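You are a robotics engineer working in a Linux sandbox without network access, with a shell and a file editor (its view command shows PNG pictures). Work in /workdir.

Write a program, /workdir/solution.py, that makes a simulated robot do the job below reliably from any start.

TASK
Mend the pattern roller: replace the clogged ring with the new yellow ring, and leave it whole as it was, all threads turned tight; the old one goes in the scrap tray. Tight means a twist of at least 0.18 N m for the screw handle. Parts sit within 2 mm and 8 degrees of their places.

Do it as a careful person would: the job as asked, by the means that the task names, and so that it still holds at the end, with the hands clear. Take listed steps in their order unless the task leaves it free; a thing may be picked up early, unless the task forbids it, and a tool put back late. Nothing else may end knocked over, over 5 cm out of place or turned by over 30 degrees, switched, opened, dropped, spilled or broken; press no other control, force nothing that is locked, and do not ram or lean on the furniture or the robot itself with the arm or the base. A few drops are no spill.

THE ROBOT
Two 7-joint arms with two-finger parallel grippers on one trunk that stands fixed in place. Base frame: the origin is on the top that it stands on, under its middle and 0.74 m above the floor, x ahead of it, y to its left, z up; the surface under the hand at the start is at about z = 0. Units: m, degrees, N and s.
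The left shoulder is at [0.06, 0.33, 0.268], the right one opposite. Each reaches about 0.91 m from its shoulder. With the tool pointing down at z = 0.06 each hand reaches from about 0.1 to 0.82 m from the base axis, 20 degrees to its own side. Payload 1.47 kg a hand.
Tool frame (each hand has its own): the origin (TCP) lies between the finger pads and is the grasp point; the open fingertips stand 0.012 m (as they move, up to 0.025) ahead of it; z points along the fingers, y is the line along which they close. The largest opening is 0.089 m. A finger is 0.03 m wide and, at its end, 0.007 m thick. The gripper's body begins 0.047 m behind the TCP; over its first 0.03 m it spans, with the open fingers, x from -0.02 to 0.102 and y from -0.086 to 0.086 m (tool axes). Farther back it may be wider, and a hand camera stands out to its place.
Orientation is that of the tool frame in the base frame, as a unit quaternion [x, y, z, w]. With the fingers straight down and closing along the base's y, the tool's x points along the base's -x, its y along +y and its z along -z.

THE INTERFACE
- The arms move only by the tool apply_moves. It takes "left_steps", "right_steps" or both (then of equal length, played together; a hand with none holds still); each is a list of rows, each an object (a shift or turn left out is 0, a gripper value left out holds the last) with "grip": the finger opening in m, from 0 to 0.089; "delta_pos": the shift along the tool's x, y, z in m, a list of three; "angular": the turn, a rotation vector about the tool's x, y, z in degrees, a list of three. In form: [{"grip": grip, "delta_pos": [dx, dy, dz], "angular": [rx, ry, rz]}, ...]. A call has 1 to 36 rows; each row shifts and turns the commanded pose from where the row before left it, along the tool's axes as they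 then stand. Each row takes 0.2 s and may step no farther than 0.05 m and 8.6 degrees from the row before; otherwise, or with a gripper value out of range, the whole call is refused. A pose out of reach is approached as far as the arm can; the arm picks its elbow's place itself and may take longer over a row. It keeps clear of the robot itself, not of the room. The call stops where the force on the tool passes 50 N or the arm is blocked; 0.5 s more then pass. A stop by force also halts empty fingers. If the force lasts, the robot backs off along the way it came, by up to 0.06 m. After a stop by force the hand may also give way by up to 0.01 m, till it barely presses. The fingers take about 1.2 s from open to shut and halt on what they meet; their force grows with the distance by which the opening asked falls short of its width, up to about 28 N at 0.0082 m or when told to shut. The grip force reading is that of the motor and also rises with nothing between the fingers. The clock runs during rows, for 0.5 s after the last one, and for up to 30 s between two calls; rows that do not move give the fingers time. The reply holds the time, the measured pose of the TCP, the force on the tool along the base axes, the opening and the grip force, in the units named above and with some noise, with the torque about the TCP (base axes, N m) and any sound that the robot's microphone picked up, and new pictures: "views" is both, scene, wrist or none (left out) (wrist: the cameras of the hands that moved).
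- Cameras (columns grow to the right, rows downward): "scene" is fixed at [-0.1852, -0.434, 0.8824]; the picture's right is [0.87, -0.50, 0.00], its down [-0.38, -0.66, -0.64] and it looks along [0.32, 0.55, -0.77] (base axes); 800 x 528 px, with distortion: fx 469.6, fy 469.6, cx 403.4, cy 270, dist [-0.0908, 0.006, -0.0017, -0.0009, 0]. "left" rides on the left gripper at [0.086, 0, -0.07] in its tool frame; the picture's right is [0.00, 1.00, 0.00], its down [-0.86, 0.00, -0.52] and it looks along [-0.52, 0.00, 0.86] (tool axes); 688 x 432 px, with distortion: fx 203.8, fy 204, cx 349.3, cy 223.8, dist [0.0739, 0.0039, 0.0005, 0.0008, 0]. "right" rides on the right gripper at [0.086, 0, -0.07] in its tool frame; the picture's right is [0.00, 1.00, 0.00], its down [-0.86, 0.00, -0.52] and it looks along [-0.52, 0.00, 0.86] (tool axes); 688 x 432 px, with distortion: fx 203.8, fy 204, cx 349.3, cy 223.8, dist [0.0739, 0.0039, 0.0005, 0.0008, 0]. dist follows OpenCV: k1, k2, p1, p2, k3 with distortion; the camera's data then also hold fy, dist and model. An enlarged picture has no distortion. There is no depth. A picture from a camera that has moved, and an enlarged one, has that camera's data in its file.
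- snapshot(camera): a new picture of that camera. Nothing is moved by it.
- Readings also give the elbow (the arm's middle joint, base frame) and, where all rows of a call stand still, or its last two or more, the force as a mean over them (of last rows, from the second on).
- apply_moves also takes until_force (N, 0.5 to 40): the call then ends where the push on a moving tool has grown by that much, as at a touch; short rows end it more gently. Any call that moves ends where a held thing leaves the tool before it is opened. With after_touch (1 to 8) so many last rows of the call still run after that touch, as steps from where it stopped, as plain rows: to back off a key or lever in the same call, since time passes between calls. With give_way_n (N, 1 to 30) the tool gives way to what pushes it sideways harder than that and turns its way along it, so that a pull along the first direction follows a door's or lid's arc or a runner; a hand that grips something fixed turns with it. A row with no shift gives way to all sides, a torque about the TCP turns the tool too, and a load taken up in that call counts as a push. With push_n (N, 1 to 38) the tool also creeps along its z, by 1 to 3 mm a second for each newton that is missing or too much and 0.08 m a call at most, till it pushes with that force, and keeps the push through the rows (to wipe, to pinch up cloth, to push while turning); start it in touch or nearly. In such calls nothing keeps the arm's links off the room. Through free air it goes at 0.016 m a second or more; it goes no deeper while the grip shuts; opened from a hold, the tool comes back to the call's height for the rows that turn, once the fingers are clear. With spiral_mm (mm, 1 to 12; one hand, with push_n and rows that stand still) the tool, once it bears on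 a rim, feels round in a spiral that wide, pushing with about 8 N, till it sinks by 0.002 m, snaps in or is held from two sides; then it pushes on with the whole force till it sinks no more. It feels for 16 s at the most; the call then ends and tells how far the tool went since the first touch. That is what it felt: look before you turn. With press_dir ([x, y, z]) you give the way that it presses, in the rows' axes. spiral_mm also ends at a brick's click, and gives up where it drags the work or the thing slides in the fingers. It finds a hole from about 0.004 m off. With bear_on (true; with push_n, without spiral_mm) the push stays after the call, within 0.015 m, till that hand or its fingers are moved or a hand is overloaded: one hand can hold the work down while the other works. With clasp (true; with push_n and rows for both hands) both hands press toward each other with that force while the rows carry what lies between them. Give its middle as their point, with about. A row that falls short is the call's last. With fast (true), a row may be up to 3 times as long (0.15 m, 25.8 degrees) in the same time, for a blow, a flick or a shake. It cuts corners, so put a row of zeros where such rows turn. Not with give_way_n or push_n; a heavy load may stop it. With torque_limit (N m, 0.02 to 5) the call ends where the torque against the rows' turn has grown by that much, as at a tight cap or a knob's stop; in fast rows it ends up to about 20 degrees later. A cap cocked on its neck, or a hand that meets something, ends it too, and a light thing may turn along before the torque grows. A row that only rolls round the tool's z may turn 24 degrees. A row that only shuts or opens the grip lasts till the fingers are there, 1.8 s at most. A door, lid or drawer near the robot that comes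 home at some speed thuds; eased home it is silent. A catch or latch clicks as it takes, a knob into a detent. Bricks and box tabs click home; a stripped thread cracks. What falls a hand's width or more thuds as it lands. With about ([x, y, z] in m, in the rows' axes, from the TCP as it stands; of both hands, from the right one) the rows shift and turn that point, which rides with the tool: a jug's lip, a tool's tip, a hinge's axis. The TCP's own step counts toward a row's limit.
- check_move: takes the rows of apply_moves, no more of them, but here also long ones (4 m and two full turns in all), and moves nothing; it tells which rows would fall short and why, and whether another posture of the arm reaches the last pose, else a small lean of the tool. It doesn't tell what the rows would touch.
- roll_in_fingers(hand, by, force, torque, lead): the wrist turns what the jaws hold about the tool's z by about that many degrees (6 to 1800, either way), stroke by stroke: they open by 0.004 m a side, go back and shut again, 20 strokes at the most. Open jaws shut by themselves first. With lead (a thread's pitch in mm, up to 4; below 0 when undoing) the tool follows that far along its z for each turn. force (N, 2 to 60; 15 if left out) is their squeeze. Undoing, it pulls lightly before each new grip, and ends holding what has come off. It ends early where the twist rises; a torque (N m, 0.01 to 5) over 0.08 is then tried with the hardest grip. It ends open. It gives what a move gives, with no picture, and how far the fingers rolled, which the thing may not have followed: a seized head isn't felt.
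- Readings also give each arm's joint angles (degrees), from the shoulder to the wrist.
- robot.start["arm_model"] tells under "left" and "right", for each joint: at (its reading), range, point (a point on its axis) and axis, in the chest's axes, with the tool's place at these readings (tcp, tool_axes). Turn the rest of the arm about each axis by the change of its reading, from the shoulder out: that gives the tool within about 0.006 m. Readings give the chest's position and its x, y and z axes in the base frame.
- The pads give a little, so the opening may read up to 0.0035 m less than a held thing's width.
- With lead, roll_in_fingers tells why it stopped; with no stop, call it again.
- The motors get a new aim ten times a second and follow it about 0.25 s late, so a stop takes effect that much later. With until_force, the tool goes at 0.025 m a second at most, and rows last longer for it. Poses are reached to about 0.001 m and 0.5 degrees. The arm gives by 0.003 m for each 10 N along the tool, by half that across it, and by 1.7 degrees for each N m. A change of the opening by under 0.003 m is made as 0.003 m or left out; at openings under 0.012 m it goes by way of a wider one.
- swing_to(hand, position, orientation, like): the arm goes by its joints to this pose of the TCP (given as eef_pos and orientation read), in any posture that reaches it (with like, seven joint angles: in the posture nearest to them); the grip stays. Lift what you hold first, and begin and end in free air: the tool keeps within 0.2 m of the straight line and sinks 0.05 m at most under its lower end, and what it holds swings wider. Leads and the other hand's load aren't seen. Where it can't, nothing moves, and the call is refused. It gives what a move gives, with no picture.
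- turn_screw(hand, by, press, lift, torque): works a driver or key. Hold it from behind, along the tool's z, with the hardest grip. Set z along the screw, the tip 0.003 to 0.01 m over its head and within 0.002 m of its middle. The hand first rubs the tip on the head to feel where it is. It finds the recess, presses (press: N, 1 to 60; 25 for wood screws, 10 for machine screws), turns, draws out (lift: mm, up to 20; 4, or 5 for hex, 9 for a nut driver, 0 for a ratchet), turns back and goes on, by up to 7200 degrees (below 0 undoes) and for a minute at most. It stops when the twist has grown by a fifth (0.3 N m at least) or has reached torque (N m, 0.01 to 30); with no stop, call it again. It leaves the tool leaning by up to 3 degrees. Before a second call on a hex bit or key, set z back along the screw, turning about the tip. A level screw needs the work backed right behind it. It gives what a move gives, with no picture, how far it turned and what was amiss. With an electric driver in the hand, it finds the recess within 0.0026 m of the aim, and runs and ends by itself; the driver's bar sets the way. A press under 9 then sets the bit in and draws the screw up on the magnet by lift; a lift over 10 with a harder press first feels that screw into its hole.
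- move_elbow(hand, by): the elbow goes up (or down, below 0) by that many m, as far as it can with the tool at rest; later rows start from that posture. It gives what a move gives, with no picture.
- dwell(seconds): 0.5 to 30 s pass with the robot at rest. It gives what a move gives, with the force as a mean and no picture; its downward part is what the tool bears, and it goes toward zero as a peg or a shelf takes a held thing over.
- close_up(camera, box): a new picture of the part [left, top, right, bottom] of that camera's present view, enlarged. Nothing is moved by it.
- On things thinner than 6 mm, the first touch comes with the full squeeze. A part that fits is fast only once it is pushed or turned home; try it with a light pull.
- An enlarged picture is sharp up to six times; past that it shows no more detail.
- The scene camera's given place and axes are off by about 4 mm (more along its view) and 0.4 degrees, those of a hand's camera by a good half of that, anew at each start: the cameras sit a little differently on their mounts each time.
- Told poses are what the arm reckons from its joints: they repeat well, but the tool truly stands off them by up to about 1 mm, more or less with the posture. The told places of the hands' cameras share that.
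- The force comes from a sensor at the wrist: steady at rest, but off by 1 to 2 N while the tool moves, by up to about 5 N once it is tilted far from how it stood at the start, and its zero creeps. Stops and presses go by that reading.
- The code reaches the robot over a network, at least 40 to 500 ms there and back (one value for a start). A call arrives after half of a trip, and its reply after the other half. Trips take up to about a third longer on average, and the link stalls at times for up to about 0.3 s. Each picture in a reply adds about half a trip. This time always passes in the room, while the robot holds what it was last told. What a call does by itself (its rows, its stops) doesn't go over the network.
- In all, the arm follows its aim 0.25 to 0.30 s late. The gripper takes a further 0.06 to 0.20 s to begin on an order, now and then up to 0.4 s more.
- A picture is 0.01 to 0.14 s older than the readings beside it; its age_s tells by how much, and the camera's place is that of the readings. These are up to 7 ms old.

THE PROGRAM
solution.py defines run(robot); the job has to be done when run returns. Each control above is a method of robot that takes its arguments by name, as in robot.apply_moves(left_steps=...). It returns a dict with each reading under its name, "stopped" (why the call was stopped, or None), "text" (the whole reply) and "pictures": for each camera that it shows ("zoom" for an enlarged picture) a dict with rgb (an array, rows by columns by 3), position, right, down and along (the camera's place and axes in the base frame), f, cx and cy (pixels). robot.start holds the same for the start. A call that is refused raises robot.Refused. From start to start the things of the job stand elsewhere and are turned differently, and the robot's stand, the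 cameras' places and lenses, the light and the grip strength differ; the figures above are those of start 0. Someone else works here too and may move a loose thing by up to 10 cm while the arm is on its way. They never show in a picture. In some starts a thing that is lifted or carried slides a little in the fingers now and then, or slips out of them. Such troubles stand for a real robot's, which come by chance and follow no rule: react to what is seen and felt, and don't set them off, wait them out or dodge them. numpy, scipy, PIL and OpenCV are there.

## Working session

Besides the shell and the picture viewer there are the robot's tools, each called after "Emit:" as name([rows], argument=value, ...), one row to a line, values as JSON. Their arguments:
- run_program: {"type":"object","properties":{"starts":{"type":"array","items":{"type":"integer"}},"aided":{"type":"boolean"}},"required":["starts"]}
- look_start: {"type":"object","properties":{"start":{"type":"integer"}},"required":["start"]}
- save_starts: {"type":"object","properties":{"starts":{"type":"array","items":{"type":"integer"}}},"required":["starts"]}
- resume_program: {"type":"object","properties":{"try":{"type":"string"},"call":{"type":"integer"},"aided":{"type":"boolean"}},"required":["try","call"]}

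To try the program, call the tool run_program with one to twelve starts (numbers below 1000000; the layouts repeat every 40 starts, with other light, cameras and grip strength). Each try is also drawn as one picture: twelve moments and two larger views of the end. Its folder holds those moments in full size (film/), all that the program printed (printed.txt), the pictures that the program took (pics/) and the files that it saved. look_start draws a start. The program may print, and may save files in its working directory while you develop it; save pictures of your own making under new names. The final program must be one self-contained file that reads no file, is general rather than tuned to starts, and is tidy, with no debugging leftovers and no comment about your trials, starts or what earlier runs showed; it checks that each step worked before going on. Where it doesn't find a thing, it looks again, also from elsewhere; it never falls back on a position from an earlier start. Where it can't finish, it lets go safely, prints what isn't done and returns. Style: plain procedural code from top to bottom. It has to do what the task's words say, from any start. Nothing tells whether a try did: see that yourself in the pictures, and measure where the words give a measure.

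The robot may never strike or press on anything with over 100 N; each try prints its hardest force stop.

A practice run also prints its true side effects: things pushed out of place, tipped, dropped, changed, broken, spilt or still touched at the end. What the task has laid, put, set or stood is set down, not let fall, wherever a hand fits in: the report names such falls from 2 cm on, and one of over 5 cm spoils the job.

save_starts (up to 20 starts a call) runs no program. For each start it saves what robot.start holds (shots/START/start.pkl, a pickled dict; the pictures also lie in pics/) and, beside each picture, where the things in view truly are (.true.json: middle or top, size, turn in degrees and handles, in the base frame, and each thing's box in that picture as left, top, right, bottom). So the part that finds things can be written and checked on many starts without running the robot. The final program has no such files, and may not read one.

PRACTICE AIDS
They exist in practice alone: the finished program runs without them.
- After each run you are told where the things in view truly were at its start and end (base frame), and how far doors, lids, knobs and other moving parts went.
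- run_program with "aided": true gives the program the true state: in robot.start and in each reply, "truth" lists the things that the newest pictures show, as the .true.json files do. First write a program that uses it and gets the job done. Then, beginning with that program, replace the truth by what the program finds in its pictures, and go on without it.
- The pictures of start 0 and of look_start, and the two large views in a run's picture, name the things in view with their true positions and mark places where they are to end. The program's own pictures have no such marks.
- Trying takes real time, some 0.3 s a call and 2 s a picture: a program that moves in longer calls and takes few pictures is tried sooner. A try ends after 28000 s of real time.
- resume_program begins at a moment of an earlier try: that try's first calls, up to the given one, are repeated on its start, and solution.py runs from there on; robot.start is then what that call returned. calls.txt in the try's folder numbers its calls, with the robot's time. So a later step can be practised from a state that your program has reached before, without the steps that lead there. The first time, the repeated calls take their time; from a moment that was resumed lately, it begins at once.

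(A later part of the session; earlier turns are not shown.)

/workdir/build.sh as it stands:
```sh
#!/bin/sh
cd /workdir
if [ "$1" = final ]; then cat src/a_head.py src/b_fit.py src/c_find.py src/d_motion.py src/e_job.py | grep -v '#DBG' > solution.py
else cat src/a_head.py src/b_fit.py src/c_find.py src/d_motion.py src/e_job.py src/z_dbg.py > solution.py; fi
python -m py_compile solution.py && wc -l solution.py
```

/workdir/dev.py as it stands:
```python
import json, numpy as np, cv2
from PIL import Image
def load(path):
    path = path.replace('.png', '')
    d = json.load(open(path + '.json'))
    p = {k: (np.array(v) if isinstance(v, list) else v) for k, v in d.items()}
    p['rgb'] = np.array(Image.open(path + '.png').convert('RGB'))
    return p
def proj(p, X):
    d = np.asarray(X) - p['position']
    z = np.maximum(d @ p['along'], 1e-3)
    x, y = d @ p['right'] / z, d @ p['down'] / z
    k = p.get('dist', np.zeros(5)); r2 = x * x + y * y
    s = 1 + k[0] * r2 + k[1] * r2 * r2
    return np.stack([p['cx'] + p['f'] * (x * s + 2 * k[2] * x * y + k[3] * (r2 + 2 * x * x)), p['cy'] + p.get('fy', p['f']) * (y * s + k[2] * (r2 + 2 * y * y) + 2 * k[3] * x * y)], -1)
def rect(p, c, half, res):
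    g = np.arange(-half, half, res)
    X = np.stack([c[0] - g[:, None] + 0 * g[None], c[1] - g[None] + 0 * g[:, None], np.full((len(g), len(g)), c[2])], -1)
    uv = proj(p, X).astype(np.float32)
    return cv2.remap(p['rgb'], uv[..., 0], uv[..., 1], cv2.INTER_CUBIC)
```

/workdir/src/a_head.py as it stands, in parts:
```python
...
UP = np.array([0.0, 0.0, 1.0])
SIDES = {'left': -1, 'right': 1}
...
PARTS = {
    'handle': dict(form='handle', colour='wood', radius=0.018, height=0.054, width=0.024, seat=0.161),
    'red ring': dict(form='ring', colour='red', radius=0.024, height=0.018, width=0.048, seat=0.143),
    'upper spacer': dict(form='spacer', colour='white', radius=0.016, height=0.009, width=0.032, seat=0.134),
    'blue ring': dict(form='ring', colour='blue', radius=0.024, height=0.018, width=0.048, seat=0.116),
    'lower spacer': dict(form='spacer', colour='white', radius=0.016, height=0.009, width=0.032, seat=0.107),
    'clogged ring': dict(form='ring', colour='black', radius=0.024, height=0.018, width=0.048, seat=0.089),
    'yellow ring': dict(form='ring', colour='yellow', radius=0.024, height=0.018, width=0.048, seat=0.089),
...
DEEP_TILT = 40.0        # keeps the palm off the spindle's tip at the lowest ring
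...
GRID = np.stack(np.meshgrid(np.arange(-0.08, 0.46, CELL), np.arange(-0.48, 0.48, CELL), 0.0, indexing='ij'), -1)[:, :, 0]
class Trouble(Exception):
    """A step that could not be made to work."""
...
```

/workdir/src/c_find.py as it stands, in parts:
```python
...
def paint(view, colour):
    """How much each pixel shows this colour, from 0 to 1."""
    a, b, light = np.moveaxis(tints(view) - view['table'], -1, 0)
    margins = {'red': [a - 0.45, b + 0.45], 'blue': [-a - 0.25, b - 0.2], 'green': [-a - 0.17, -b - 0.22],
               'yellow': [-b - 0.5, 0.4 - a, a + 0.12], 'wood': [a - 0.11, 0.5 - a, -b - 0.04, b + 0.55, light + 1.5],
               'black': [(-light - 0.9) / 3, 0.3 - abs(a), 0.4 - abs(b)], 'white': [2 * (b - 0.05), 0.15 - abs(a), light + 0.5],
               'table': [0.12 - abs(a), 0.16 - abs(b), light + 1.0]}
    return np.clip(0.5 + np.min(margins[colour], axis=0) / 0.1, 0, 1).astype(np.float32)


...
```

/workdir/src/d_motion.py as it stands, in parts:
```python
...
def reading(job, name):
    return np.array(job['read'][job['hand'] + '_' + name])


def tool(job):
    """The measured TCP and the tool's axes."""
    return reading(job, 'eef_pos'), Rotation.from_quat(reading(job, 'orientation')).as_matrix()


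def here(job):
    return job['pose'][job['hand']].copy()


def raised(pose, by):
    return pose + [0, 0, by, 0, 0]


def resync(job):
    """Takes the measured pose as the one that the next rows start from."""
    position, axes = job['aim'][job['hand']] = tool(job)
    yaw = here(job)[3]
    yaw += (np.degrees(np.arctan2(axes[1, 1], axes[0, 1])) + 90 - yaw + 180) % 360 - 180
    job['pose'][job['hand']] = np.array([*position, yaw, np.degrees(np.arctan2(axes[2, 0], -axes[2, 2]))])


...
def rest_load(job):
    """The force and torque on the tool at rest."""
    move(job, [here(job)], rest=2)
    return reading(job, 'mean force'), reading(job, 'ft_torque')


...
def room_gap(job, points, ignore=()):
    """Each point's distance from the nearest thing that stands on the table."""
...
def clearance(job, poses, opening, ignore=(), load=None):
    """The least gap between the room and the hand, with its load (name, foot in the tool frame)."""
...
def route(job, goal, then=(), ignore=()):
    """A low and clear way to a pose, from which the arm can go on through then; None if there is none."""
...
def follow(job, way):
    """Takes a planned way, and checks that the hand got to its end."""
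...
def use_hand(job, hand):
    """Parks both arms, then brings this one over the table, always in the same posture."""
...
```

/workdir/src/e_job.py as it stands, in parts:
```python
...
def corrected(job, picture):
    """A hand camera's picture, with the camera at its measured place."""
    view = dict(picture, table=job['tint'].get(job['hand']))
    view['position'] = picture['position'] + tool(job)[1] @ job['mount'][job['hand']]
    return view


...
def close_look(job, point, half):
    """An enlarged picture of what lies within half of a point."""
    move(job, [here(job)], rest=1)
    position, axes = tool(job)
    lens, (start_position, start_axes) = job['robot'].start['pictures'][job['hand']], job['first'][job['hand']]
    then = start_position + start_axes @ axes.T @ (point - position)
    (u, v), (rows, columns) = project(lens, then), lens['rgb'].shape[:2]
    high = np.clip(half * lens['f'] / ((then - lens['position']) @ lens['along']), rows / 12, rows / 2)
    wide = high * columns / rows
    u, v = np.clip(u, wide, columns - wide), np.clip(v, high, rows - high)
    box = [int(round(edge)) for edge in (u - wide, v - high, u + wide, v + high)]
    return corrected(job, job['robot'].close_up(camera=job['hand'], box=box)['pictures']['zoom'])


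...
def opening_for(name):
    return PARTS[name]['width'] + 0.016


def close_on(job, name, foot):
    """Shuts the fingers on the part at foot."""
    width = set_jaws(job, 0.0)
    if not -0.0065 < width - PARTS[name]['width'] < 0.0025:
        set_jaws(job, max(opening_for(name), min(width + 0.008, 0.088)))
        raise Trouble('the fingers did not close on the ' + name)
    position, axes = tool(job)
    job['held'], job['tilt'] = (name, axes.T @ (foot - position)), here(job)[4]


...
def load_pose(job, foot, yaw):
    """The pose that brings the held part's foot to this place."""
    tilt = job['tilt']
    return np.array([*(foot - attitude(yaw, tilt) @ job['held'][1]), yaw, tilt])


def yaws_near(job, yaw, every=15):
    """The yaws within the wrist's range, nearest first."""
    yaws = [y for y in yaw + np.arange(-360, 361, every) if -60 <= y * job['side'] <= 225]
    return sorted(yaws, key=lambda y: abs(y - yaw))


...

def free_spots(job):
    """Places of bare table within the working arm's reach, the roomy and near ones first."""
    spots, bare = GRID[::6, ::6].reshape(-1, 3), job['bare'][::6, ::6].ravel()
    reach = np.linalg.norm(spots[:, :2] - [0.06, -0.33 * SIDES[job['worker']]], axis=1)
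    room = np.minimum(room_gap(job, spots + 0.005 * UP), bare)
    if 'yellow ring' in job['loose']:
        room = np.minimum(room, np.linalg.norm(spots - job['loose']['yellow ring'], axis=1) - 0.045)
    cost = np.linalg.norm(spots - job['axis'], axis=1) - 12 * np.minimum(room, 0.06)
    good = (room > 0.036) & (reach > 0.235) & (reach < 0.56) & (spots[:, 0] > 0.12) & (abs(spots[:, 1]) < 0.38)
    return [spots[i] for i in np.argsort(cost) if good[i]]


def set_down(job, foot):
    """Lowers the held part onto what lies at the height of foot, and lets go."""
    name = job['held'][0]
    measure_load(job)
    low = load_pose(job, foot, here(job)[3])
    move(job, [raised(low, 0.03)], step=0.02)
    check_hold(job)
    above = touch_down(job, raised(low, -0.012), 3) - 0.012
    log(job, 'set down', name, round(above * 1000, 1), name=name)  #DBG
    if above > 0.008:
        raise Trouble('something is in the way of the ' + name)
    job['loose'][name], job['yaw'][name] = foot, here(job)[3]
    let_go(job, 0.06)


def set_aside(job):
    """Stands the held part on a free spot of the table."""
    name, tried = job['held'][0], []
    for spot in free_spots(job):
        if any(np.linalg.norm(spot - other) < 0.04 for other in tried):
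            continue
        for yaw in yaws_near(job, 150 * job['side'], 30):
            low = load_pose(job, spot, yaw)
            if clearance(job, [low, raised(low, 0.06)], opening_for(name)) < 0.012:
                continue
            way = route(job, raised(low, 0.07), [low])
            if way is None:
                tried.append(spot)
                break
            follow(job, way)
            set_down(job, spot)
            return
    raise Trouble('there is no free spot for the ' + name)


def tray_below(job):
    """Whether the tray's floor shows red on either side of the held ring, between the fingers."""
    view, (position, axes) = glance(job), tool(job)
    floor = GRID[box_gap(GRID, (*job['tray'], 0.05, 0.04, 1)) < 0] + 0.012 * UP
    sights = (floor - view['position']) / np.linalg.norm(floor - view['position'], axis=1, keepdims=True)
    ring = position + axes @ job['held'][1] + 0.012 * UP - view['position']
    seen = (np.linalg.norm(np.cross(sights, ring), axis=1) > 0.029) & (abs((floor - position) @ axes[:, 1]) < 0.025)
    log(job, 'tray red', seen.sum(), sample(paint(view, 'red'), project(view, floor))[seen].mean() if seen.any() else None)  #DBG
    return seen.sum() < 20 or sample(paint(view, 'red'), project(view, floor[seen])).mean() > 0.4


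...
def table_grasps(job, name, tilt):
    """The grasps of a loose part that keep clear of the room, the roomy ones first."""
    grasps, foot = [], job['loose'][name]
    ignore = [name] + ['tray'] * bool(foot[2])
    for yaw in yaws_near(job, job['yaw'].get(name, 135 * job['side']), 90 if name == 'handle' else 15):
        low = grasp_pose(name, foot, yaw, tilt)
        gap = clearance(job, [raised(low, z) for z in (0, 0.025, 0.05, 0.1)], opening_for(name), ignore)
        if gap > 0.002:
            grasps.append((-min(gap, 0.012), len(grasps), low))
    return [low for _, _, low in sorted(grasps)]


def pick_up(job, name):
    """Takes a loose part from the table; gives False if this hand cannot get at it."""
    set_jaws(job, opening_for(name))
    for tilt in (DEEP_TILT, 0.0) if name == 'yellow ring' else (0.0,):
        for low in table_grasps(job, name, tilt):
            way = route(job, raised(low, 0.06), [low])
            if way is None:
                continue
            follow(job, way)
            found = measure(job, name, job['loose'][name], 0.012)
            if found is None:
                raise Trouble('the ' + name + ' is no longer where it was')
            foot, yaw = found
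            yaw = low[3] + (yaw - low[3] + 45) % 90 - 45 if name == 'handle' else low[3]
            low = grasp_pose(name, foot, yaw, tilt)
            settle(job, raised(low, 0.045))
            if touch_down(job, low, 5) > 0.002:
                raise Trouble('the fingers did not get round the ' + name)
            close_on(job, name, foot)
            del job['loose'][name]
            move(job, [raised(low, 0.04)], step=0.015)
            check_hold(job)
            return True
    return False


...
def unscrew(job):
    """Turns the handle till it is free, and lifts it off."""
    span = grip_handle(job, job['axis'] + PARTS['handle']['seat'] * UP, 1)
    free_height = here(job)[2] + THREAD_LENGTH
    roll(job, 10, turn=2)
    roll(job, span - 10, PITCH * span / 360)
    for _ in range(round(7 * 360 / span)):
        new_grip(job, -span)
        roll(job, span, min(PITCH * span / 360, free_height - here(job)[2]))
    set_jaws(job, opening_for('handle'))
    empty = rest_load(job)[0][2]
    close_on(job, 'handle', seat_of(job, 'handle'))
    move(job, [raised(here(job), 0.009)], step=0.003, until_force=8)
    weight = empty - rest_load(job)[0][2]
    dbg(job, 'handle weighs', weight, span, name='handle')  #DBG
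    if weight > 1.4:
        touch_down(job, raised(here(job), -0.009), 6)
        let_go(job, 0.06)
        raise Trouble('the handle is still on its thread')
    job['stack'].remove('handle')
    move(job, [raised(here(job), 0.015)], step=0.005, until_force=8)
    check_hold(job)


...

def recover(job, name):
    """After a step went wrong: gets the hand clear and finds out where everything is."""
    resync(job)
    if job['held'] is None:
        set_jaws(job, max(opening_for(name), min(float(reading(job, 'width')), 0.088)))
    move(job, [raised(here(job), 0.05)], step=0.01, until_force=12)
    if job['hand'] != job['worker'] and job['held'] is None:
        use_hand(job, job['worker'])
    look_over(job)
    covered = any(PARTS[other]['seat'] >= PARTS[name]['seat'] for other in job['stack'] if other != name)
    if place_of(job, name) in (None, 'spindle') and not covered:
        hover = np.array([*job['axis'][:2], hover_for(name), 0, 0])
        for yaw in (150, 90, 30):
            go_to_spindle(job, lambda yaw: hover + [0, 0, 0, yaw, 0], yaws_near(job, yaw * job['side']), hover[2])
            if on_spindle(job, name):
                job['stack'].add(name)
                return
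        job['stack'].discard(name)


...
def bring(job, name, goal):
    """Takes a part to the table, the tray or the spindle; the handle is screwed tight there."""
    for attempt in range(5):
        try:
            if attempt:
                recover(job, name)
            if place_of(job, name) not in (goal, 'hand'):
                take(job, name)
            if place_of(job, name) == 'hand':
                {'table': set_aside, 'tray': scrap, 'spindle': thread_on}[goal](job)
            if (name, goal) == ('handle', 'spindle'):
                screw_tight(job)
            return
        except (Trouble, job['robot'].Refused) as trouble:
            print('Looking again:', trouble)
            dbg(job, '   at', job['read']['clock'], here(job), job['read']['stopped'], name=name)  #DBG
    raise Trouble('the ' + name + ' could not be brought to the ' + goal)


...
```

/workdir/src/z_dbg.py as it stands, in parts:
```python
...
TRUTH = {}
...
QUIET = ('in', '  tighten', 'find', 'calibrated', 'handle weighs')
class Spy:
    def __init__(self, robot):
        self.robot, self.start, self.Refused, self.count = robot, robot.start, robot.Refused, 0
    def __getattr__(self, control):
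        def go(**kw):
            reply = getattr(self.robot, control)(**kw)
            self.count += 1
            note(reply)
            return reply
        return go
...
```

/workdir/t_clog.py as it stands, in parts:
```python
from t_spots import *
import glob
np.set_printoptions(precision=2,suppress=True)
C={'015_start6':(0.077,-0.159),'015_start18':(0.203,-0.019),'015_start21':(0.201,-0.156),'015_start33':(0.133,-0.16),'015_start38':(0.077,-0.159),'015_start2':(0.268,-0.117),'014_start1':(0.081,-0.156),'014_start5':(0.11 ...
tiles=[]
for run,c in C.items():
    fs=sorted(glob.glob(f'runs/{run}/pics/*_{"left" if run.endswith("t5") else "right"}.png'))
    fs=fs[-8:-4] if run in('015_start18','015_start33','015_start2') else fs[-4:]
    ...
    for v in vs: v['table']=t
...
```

View /workdir/v/a.png

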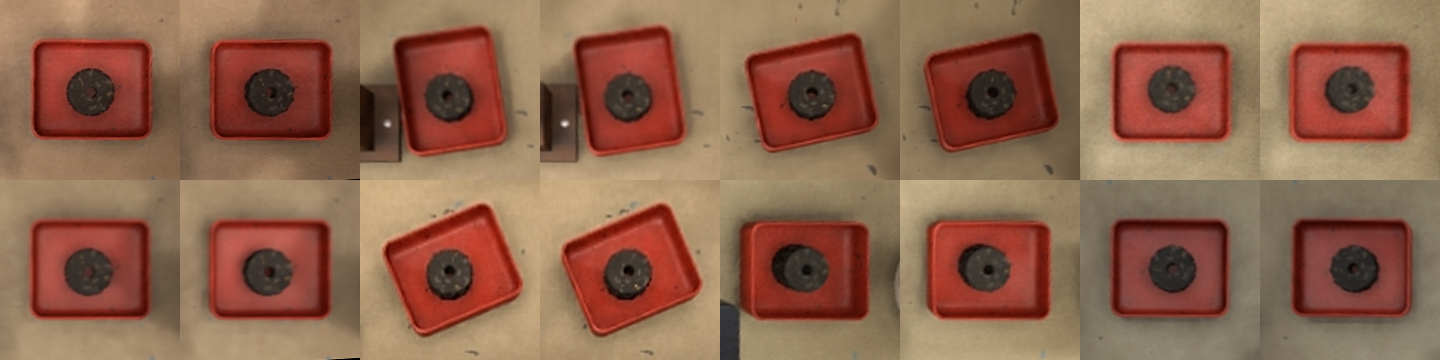

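```bash
cd /workdir && python - <<'E'
c=open('src/c_find.py').read()
c=c.replace("'black': [(-light - 0.9) / 3, 0.3 - abs(a), 0.4 - abs(b)]","'grey': [(-light - 0.45) / 2, 0.14 - abs(a), b - 0.02, 0.3 - b]")
open('src/c_find.py','w').write(c)
h=open('src/a_head.py').read().replace("colour='black'","colour='grey'"); open('src/a_head.py','w').write(h)

s=open('src/e_job.py').read()
old=s[s.index("def free_spots(job):"):s.index("def set_down(job, foot):")]
new='''def way_back(job, low):
    """From a pose at the table up and back over the spindle, as a test that the arm is not led into a dead end."""
    return [low, raised(low, 0.26 - low[2]), np.array([*job['axis'][:2], 0.26, 150 * job['side'], 0])]


def places_for(job):
    """Spots of bare table for the held part, the near and roomy ones first, each with a pose that stands it there."""
    name = job['held'][0]
    spots, bare = GRID[::4, ::4].reshape(-1, 3), job['bare'][::4, ::4].ravel()
    reach = np.linalg.norm(spots[:, :2] - [0.06, -0.33 * SIDES[job['worker']]], axis=1)
    room = np.minimum(room_gap(job, spots + 0.005 * UP), bare)
    if 'yellow ring' in job['loose']:
        room = np.minimum(room, np.linalg.norm(spots - job['loose']['yellow ring'], axis=1) - 0.04)
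    room -= PARTS[name]['radius']
    cost = np.linalg.norm(spots - job['axis'], axis=1) - 6 * np.minimum(room, 0.022) + 2 * np.maximum(0.3 - reach, 0)
    good = (room > 0.009) & (reach > 0.235) & (reach < 0.57) & (spots[:, 0] > 0.04) & (abs(spots[:, 1]) < 0.38)
    for index in np.argsort(cost):
        if not good[index]:
            continue
        lows = [load_pose(job, spots[index], yaw) for yaw in yaws_near(job, 150 * job['side'], 30)]
        lows = [low for low in lows if clearance(job, [raised(low, z) for z in (0, 0.03, 0.07)], opening_for(name)) > 0.008]
        for low in lows[:2]:
            yield spots[index], low
        good &= np.linalg.norm(spots - spots[index], axis=1) > (0.03 if lows else 0.01)


'''
s=s.replace(old,new)
old=s[s.index("def set_aside(job):"):s.index("def tray_below(job):")]
new='''def set_aside(job):
    """Stands the held part on a free spot of the table."""
    for spot, low in itertools.islice(places_for(job), 30):
        way = route(job, raised(low, 0.07), way_back(job, low))
        if way is not None:
            follow(job, way)
            set_down(job, spot)
            return
    raise Trouble('there is no free spot for the ' + job['held'][0])


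'''
s=s.replace(old,new)
s=s.replace('''            way = route(job, raised(low, 0.06), [low])
            if way is None:
                continue
            follow(job, way)
            found = measure''','''            way = route(job, raised(low, 0.06), way_back(job, low) if job['hand'] == job['worker'] else [low])
            if way is None:
                continue
            follow(job, way)
            found = measure''')
s=s.replace("        way = route(job, raised(low, 0.07), way_back(job, low))\n","        way = route(job, raised(low, 0.07), way_back(job, low))\n")
s=s.replace("way_back(job, low) if job['hand'] == job['worker'] else [low])","way_back(job, low))")
s=s.replace("""    return [low, raised(low, 0.26 - low[2]), np.array([*job['axis'][:2], 0.26, 150 * job['side'], 0])]""","""    middle = job['axis'][:2] if job['hand'] == job['worker'] else (0.2, 0.0)
    return [low, raised(low, 0.26 - low[2]), np.array([*middle, 0.26, 150 * job['side'], 0])]""")
s=s.replace('"""From a pose at the table up and back over the spindle, as a test that the arm is not led into a dead end."""','"""Down to a pose at the table and back over the work: a test that the arm is not led into a dead end."""')
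s=s.replace("grasps.append((-min(gap, 0.012), len(grasps), low))","grasps.append((-min(gap, 0.005 if name in job['yaw'] else 0.01), len(grasps), low))")
s=s.replace('''    empty = rest_load(job)[0][2]
    close_on''','''    empty = rest_load(job)[0][2]
    resync(job)
    close_on''')
s=s.replace("    job['held'], job['tilt'] = (name, axes.T @ (foot - position)), here(job)[4]","    job['held'], job['tilt'] = (name, axes.T @ (foot - position)), round(here(job)[4] / DEEP_TILT) * DEEP_TILT")
s=s.replace('''def recover(job, name):
    """After a step went wrong: gets the hand clear and finds out where everything is."""''','''def recover(job, name, afresh):
    """After a step went wrong: gets the hand clear, if asked in a fresh posture, and finds out where everything is."""''')
s=s.replace("    if job['hand'] != job['worker'] and job['held'] is None:\n        use_hand(job, job['worker'])","    if job['held'] is None and job['hand'] != job['worker']:\n        use_hand(job, job['worker'])\n    elif afresh:\n        use_hand(job, job['hand'])")
s=s.replace("                recover(job, name)\n","                recover(job, name, attempt == 3)\n")
s=s.replace("for attempt in range(5):","for attempt in range(6):")
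s=s.replace('''    return corrected(job, job['robot'].close_up(camera=job['hand'], box=box)['pictures']['zoom'])''','''    view = corrected(job, job['robot'].close_up(camera=job['hand'], box=box)['pictures']['zoom'])
    keep(job, view, point)  #DBG
    return view''')
open('src/e_job.py','w').write(s)
z=open('src/z_dbg.py').read()
z=z.replace("class Spy:","""def keep(job, view, point):
    import pickle
    with open('views.pkl', 'ab') as f:
        pickle.dump(dict(view={k: v for k, v in view.items() if k != 'rgb'}, png=cv2.imencode('.png', view['rgb'])[1], point=point, tool=tool(job), held=job['held'],
                         truth=TRUTH.get('now'), stack=set(job['stack']), clock=job['read']['clock'], pose=here(job), width=float(reading(job, 'width'))), f)
class Spy:""")
open('src/z_dbg.py','w').write(z)
E
python t_clog.py; time python t_spots.py 015_start3 015_start23 015_start38 012_start10 015_start18 015_start2
```

```text
015_start6 [array([-0.03,  0.11, -0.89], dtype=float32), array([-0.02,  0.11, -1.  ], dtype=float32)] 0.98 (0.47546470165252686, array([0.  , 0.01, 0.  ]))
015_start18 [array([-0.02,  0.12, -0.76], dtype=float32), array([-0.01,  0.11, -0.82], dtype=float32)] 0.96 (0.4705974757671356, array([0.  , 0.02, 0.  ]))
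015_start21 [array([-0.02,  0.12, -0.77], dtype=float32), array([-0.02,  0.11, -0.92], dtype=float32)] 0.97 (0.49693185091018677, array([ 0.  , -0.02,  0.  ]))
015_start33 [array([-0.02,  0.11, -0.83], dtype=float32), array([-0.03,  0.11, -0.81], dtype=float32)] 0.96 (0.44474101066589355, array([ 0.  , -0.02,  0.  ]))
015_start38 [array([-0.03,  0.13, -0.82], dtype=float32), array([-0.03,  0.12, -0.88], dtype=float32)] 0.98 (0.5069493651390076, array([0.  , 0.02, 0.  ]))
015_start2 [array([-0.02,  0.13, -0.74], dtype=float32), array([-0.01,  0.12, -0.81], dtype=float32)] 0.94 (0.46880826354026794, array([0.01, 0.02, 0.  ]))
014_start1 [array([-0.01,  0.12, -0.87], dtype=float32), array([-0.03,  0.11, -0.83], dtype=float32)] 0.96 (0.3364279270172119, array([ 0.03, -0.02,  0.  ]))
014_start5 [array([-0.03,  0.12, -0.88], dtype=float32), array([-0.02,  0.12, -0.93], dtype=float32)] 0.97 (0.43652090430259705, array([ 0.08, -0.1 ,  0.  ]))
015_start3 [[0.217, 0.022, 7.0, 0.222]]
   {'yellow ring': ([0.146, -0.032], None), 'handle': ([0.16, 0.08], np.float64(-30.0)), 'red ring': ([0.08, 0.2], np.float64(150.0)), 'upper spacer': ([0.152, 0.168], np.float64(60.0)), 'blue ring': ([0.184, -0.104], np.float64(150.0)), 'lower spacer': ([0.144, 0.224], np.float64(-60.0))} yellow grasps [15, 1]
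015_start23 [[0.213, 0.165, -1.0, 0.221]]
   {'yellow ring': ([0.144, -0.018], None), 'handle': ([0.16, 0.072], np.float64(-60.0)), 'red ring': ([0.08, 0.2], np.float64(150.0)), 'upper spacer': ([0.16, 0.152], np.float64(150.0)), 'blue ring': ([0.152, 0.216], np.float64(60.0)), 'lower spacer': ([0.184, -0.088], np.float64(210.0))} yellow grasps [11, 2]
015_start38 [[0.28, 0.071, -2.0, 0.217], [0.341, -0.607, 3.0, 0.109]]
   {'yellow ring': ([0.194, 0.22], None), 'handle': ([0.048, 0.144], np.float64(150.0)), 'red ring': ([0.224, 0.12], np.float64(120.0)), 'upper spacer': ([0.136, 0.048], np.float64(-60.0)), 'blue ring': ([0.2, 0.048], np.float64(180.0)), 'lower spacer': ([0.04, 0.088], np.float64(90.0))} yellow grasps [9, 0]
012_start10 [[0.283, 0.079, 2.0, 0.216]]
   {'yellow ring': ([0.184, -0.018], None), 'handle': ([0.168, 0.088], np.float64(30.0)), 'red ring': ([0.088, 0.2], np.float64(-30.0)), 'upper spacer': ([0.16, 0.16], np.float64(60.0)), 'blue ring': ([0.224, 0.128], np.float64(180.0)), 'lower spacer': ([0.216, 0.056], np.float64(150.0))} yellow grasps [20, 6]
015_start18 [[0.362, 0.026, -1.0, 0.22], [0.395, -0.655, 2.0, 0.122]]
   {'yellow ring': ([0.006, 0.102], None), 'handle': ([0.096, 0.096], np.float64(180.0)), 'red ring': ([0.272, 0.096], np.float64(30.0)), 'upper spacer': ([0.176, 0.192], np.float64(150.0)), 'blue ring': ([0.096, 0.176], np.float64(60.0)), 'lower spacer': ([0.272, 0.16], np.float64(120.0))} yellow grasps [6, 2]
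015_start2 [[0.395, -0.01, -3.0, 0.232], [0.378, 0.567, -9.0, 0.189]]
   {'yellow ring': ([0.246, 0.124], None), 'handle': ([0.264, 0.04], np.float64(30.0)), 'red ring': ([0.096, 0.08], np.float64(30.0)), 'upper spacer': ([0.168, 0.136], np.float64(120.0)), 'blue ring': ([0.104, 0.152], np.float64(120.0)), 'lower spacer': ([0.168, -0.056], np.float64(120.0))} yellow grasps [6, 0]
real	0m17.815s
user	0m17.335s
sys	0m1.535s
```

View /workdir/v/a.png

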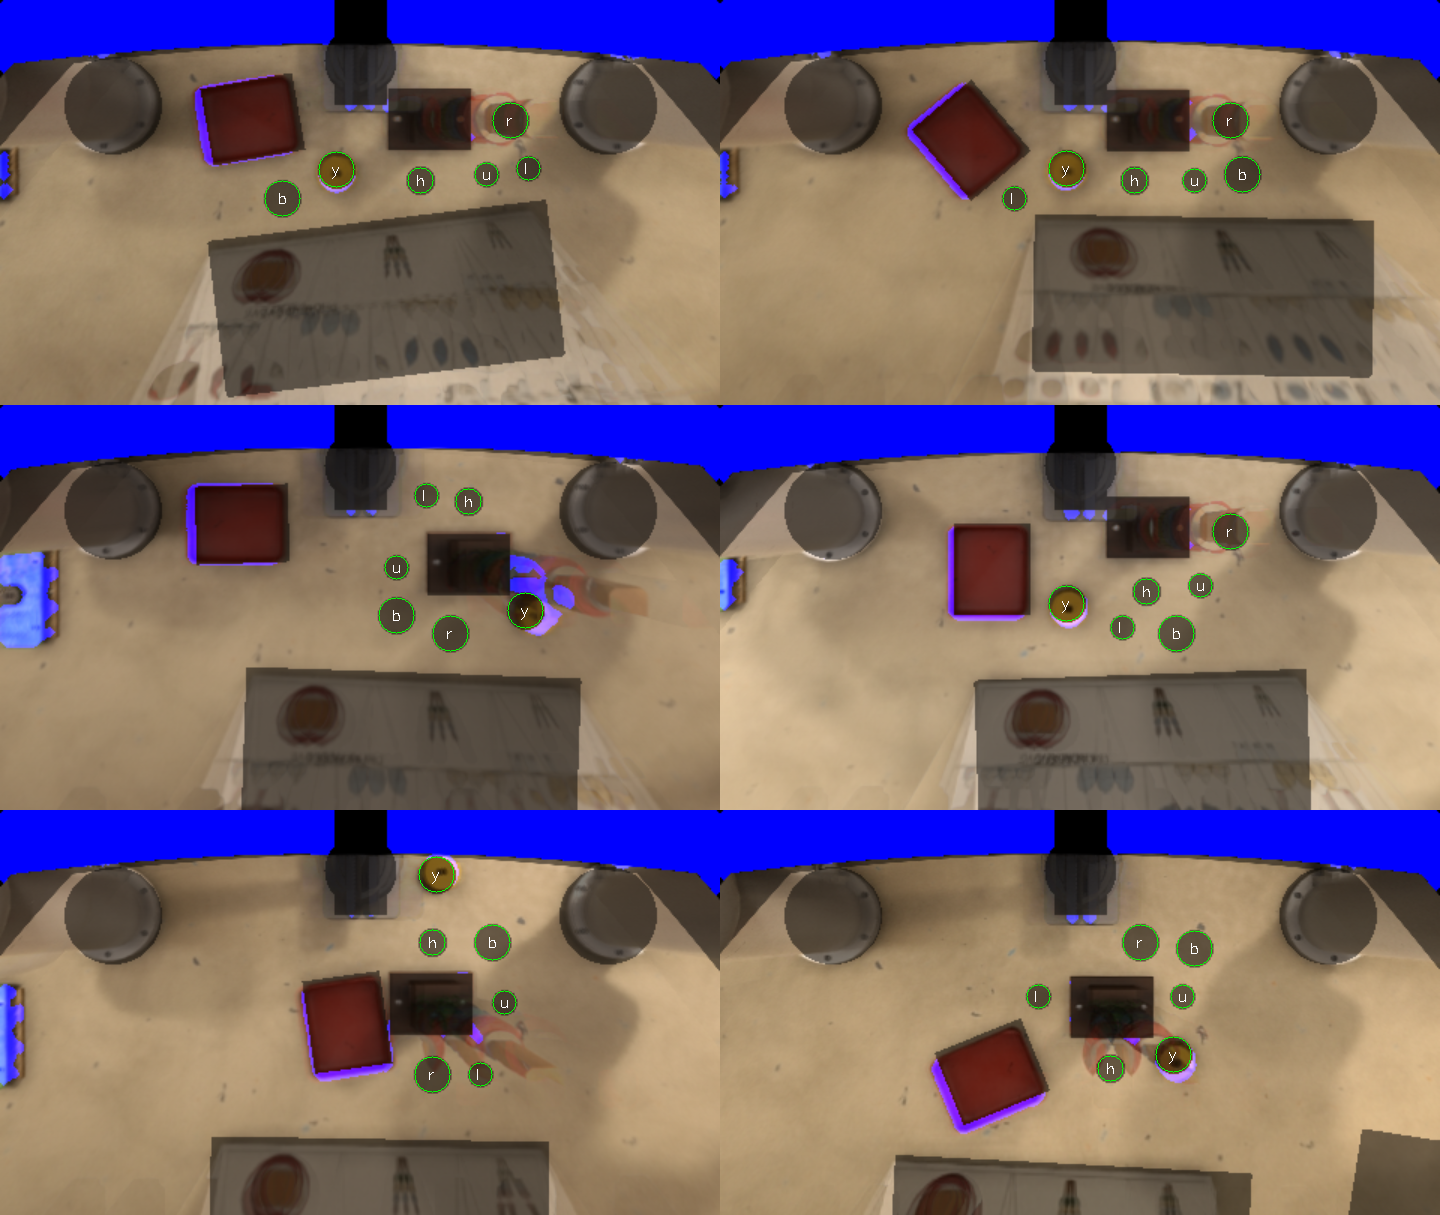

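```bash
cd /workdir && python - <<'E'
s=open('src/e_job.py').read()
s=s.replace("""    cost = np.linalg.norm(spots - job['axis'], axis=1) - 6 * np.minimum(room, 0.022) + 2 * np.maximum(0.3 - reach, 0)
""","""    cost = (abs(np.linalg.norm(spots - job['axis'], axis=1) - 0.12) - 7 * np.minimum(room, 0.032)
            + 3 * np.maximum(0.3 - reach, 0) + 2 * np.maximum(0.15 - spots[:, 0], 0))
""")
open('src/e_job.py','w').write(s)
E
python t_spots.py 015_start3 015_start23 015_start38 012_start10 015_start18 015_start2 | grep yellow | sed 's/np.float64//g'; ./build.sh
```

```text
   {'yellow ring': ([0.146, -0.032], None), 'handle': ([0.136, 0.2], (180.0)), 'red ring': ([0.184, -0.104], (150.0)), 'upper spacer': ([0.176, 0.032], (210.0)), 'blue ring': ([0.352, -0.328], (150.0)), 'lower spacer': ([0.072, 0.2], (150.0))} yellow grasps [15, 1]
   {'yellow ring': ([0.144, -0.018], None), 'handle': ([0.152, 0.192], (180.0)), 'red ring': ([0.08, 0.208], (-60.0)), 'upper spacer': ([0.208, -0.104], (210.0)), 'blue ring': ([0.336, -0.192], (150.0)), 'lower spacer': ([0.352, -0.264], (150.0))} yellow grasps [11, 2]
   {'yellow ring': ([0.194, 0.22], None), 'handle': ([0.192, 0.04], (150.0)), 'red ring': ([0.152, -0.024], (90.0)), 'upper spacer': ([0.224, 0.104], (210.0)), 'blue ring': ([0.216, -0.072], (150.0)), 'lower spacer': ([0.12, 0.04], (150.0))} yellow grasps [9, 0]
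   {'yellow ring': ([0.184, -0.018], None), 'handle': ([0.2, 0.112], (150.0)), 'red ring': ([0.168, 0.184], (150.0)), 'upper spacer': ([0.232, 0.056], (150.0)), 'blue ring': ([0.088, 0.208], (-60.0)), 'lower spacer': ([0.232, 0.168], (210.0))} yellow grasps [20, 6]
   {'yellow ring': ([0.006, 0.102], None), 'handle': ([0.296, 0.112], (150.0)), 'red ring': ([0.176, 0.216], (180.0)), 'upper spacer': ([0.272, 0.184], (150.0)), 'blue ring': ([0.312, 0.048], (150.0)), 'lower spacer': ([0.104, 0.192], (150.0))} yellow grasps [7, 2]
   {'yellow ring': ([0.246, 0.124], None), 'handle': ([0.16, 0.16], (150.0)), 'red ring': ([0.304, 0.04], (150.0)), 'upper spacer': ([0.208, 0.208], (180.0)), 'blue ring': ([0.336, 0.16], (150.0)), 'lower spacer': ([0.152, -0.064], (120.0))} yellow grasps [10, 0]
1264 solution.py
```

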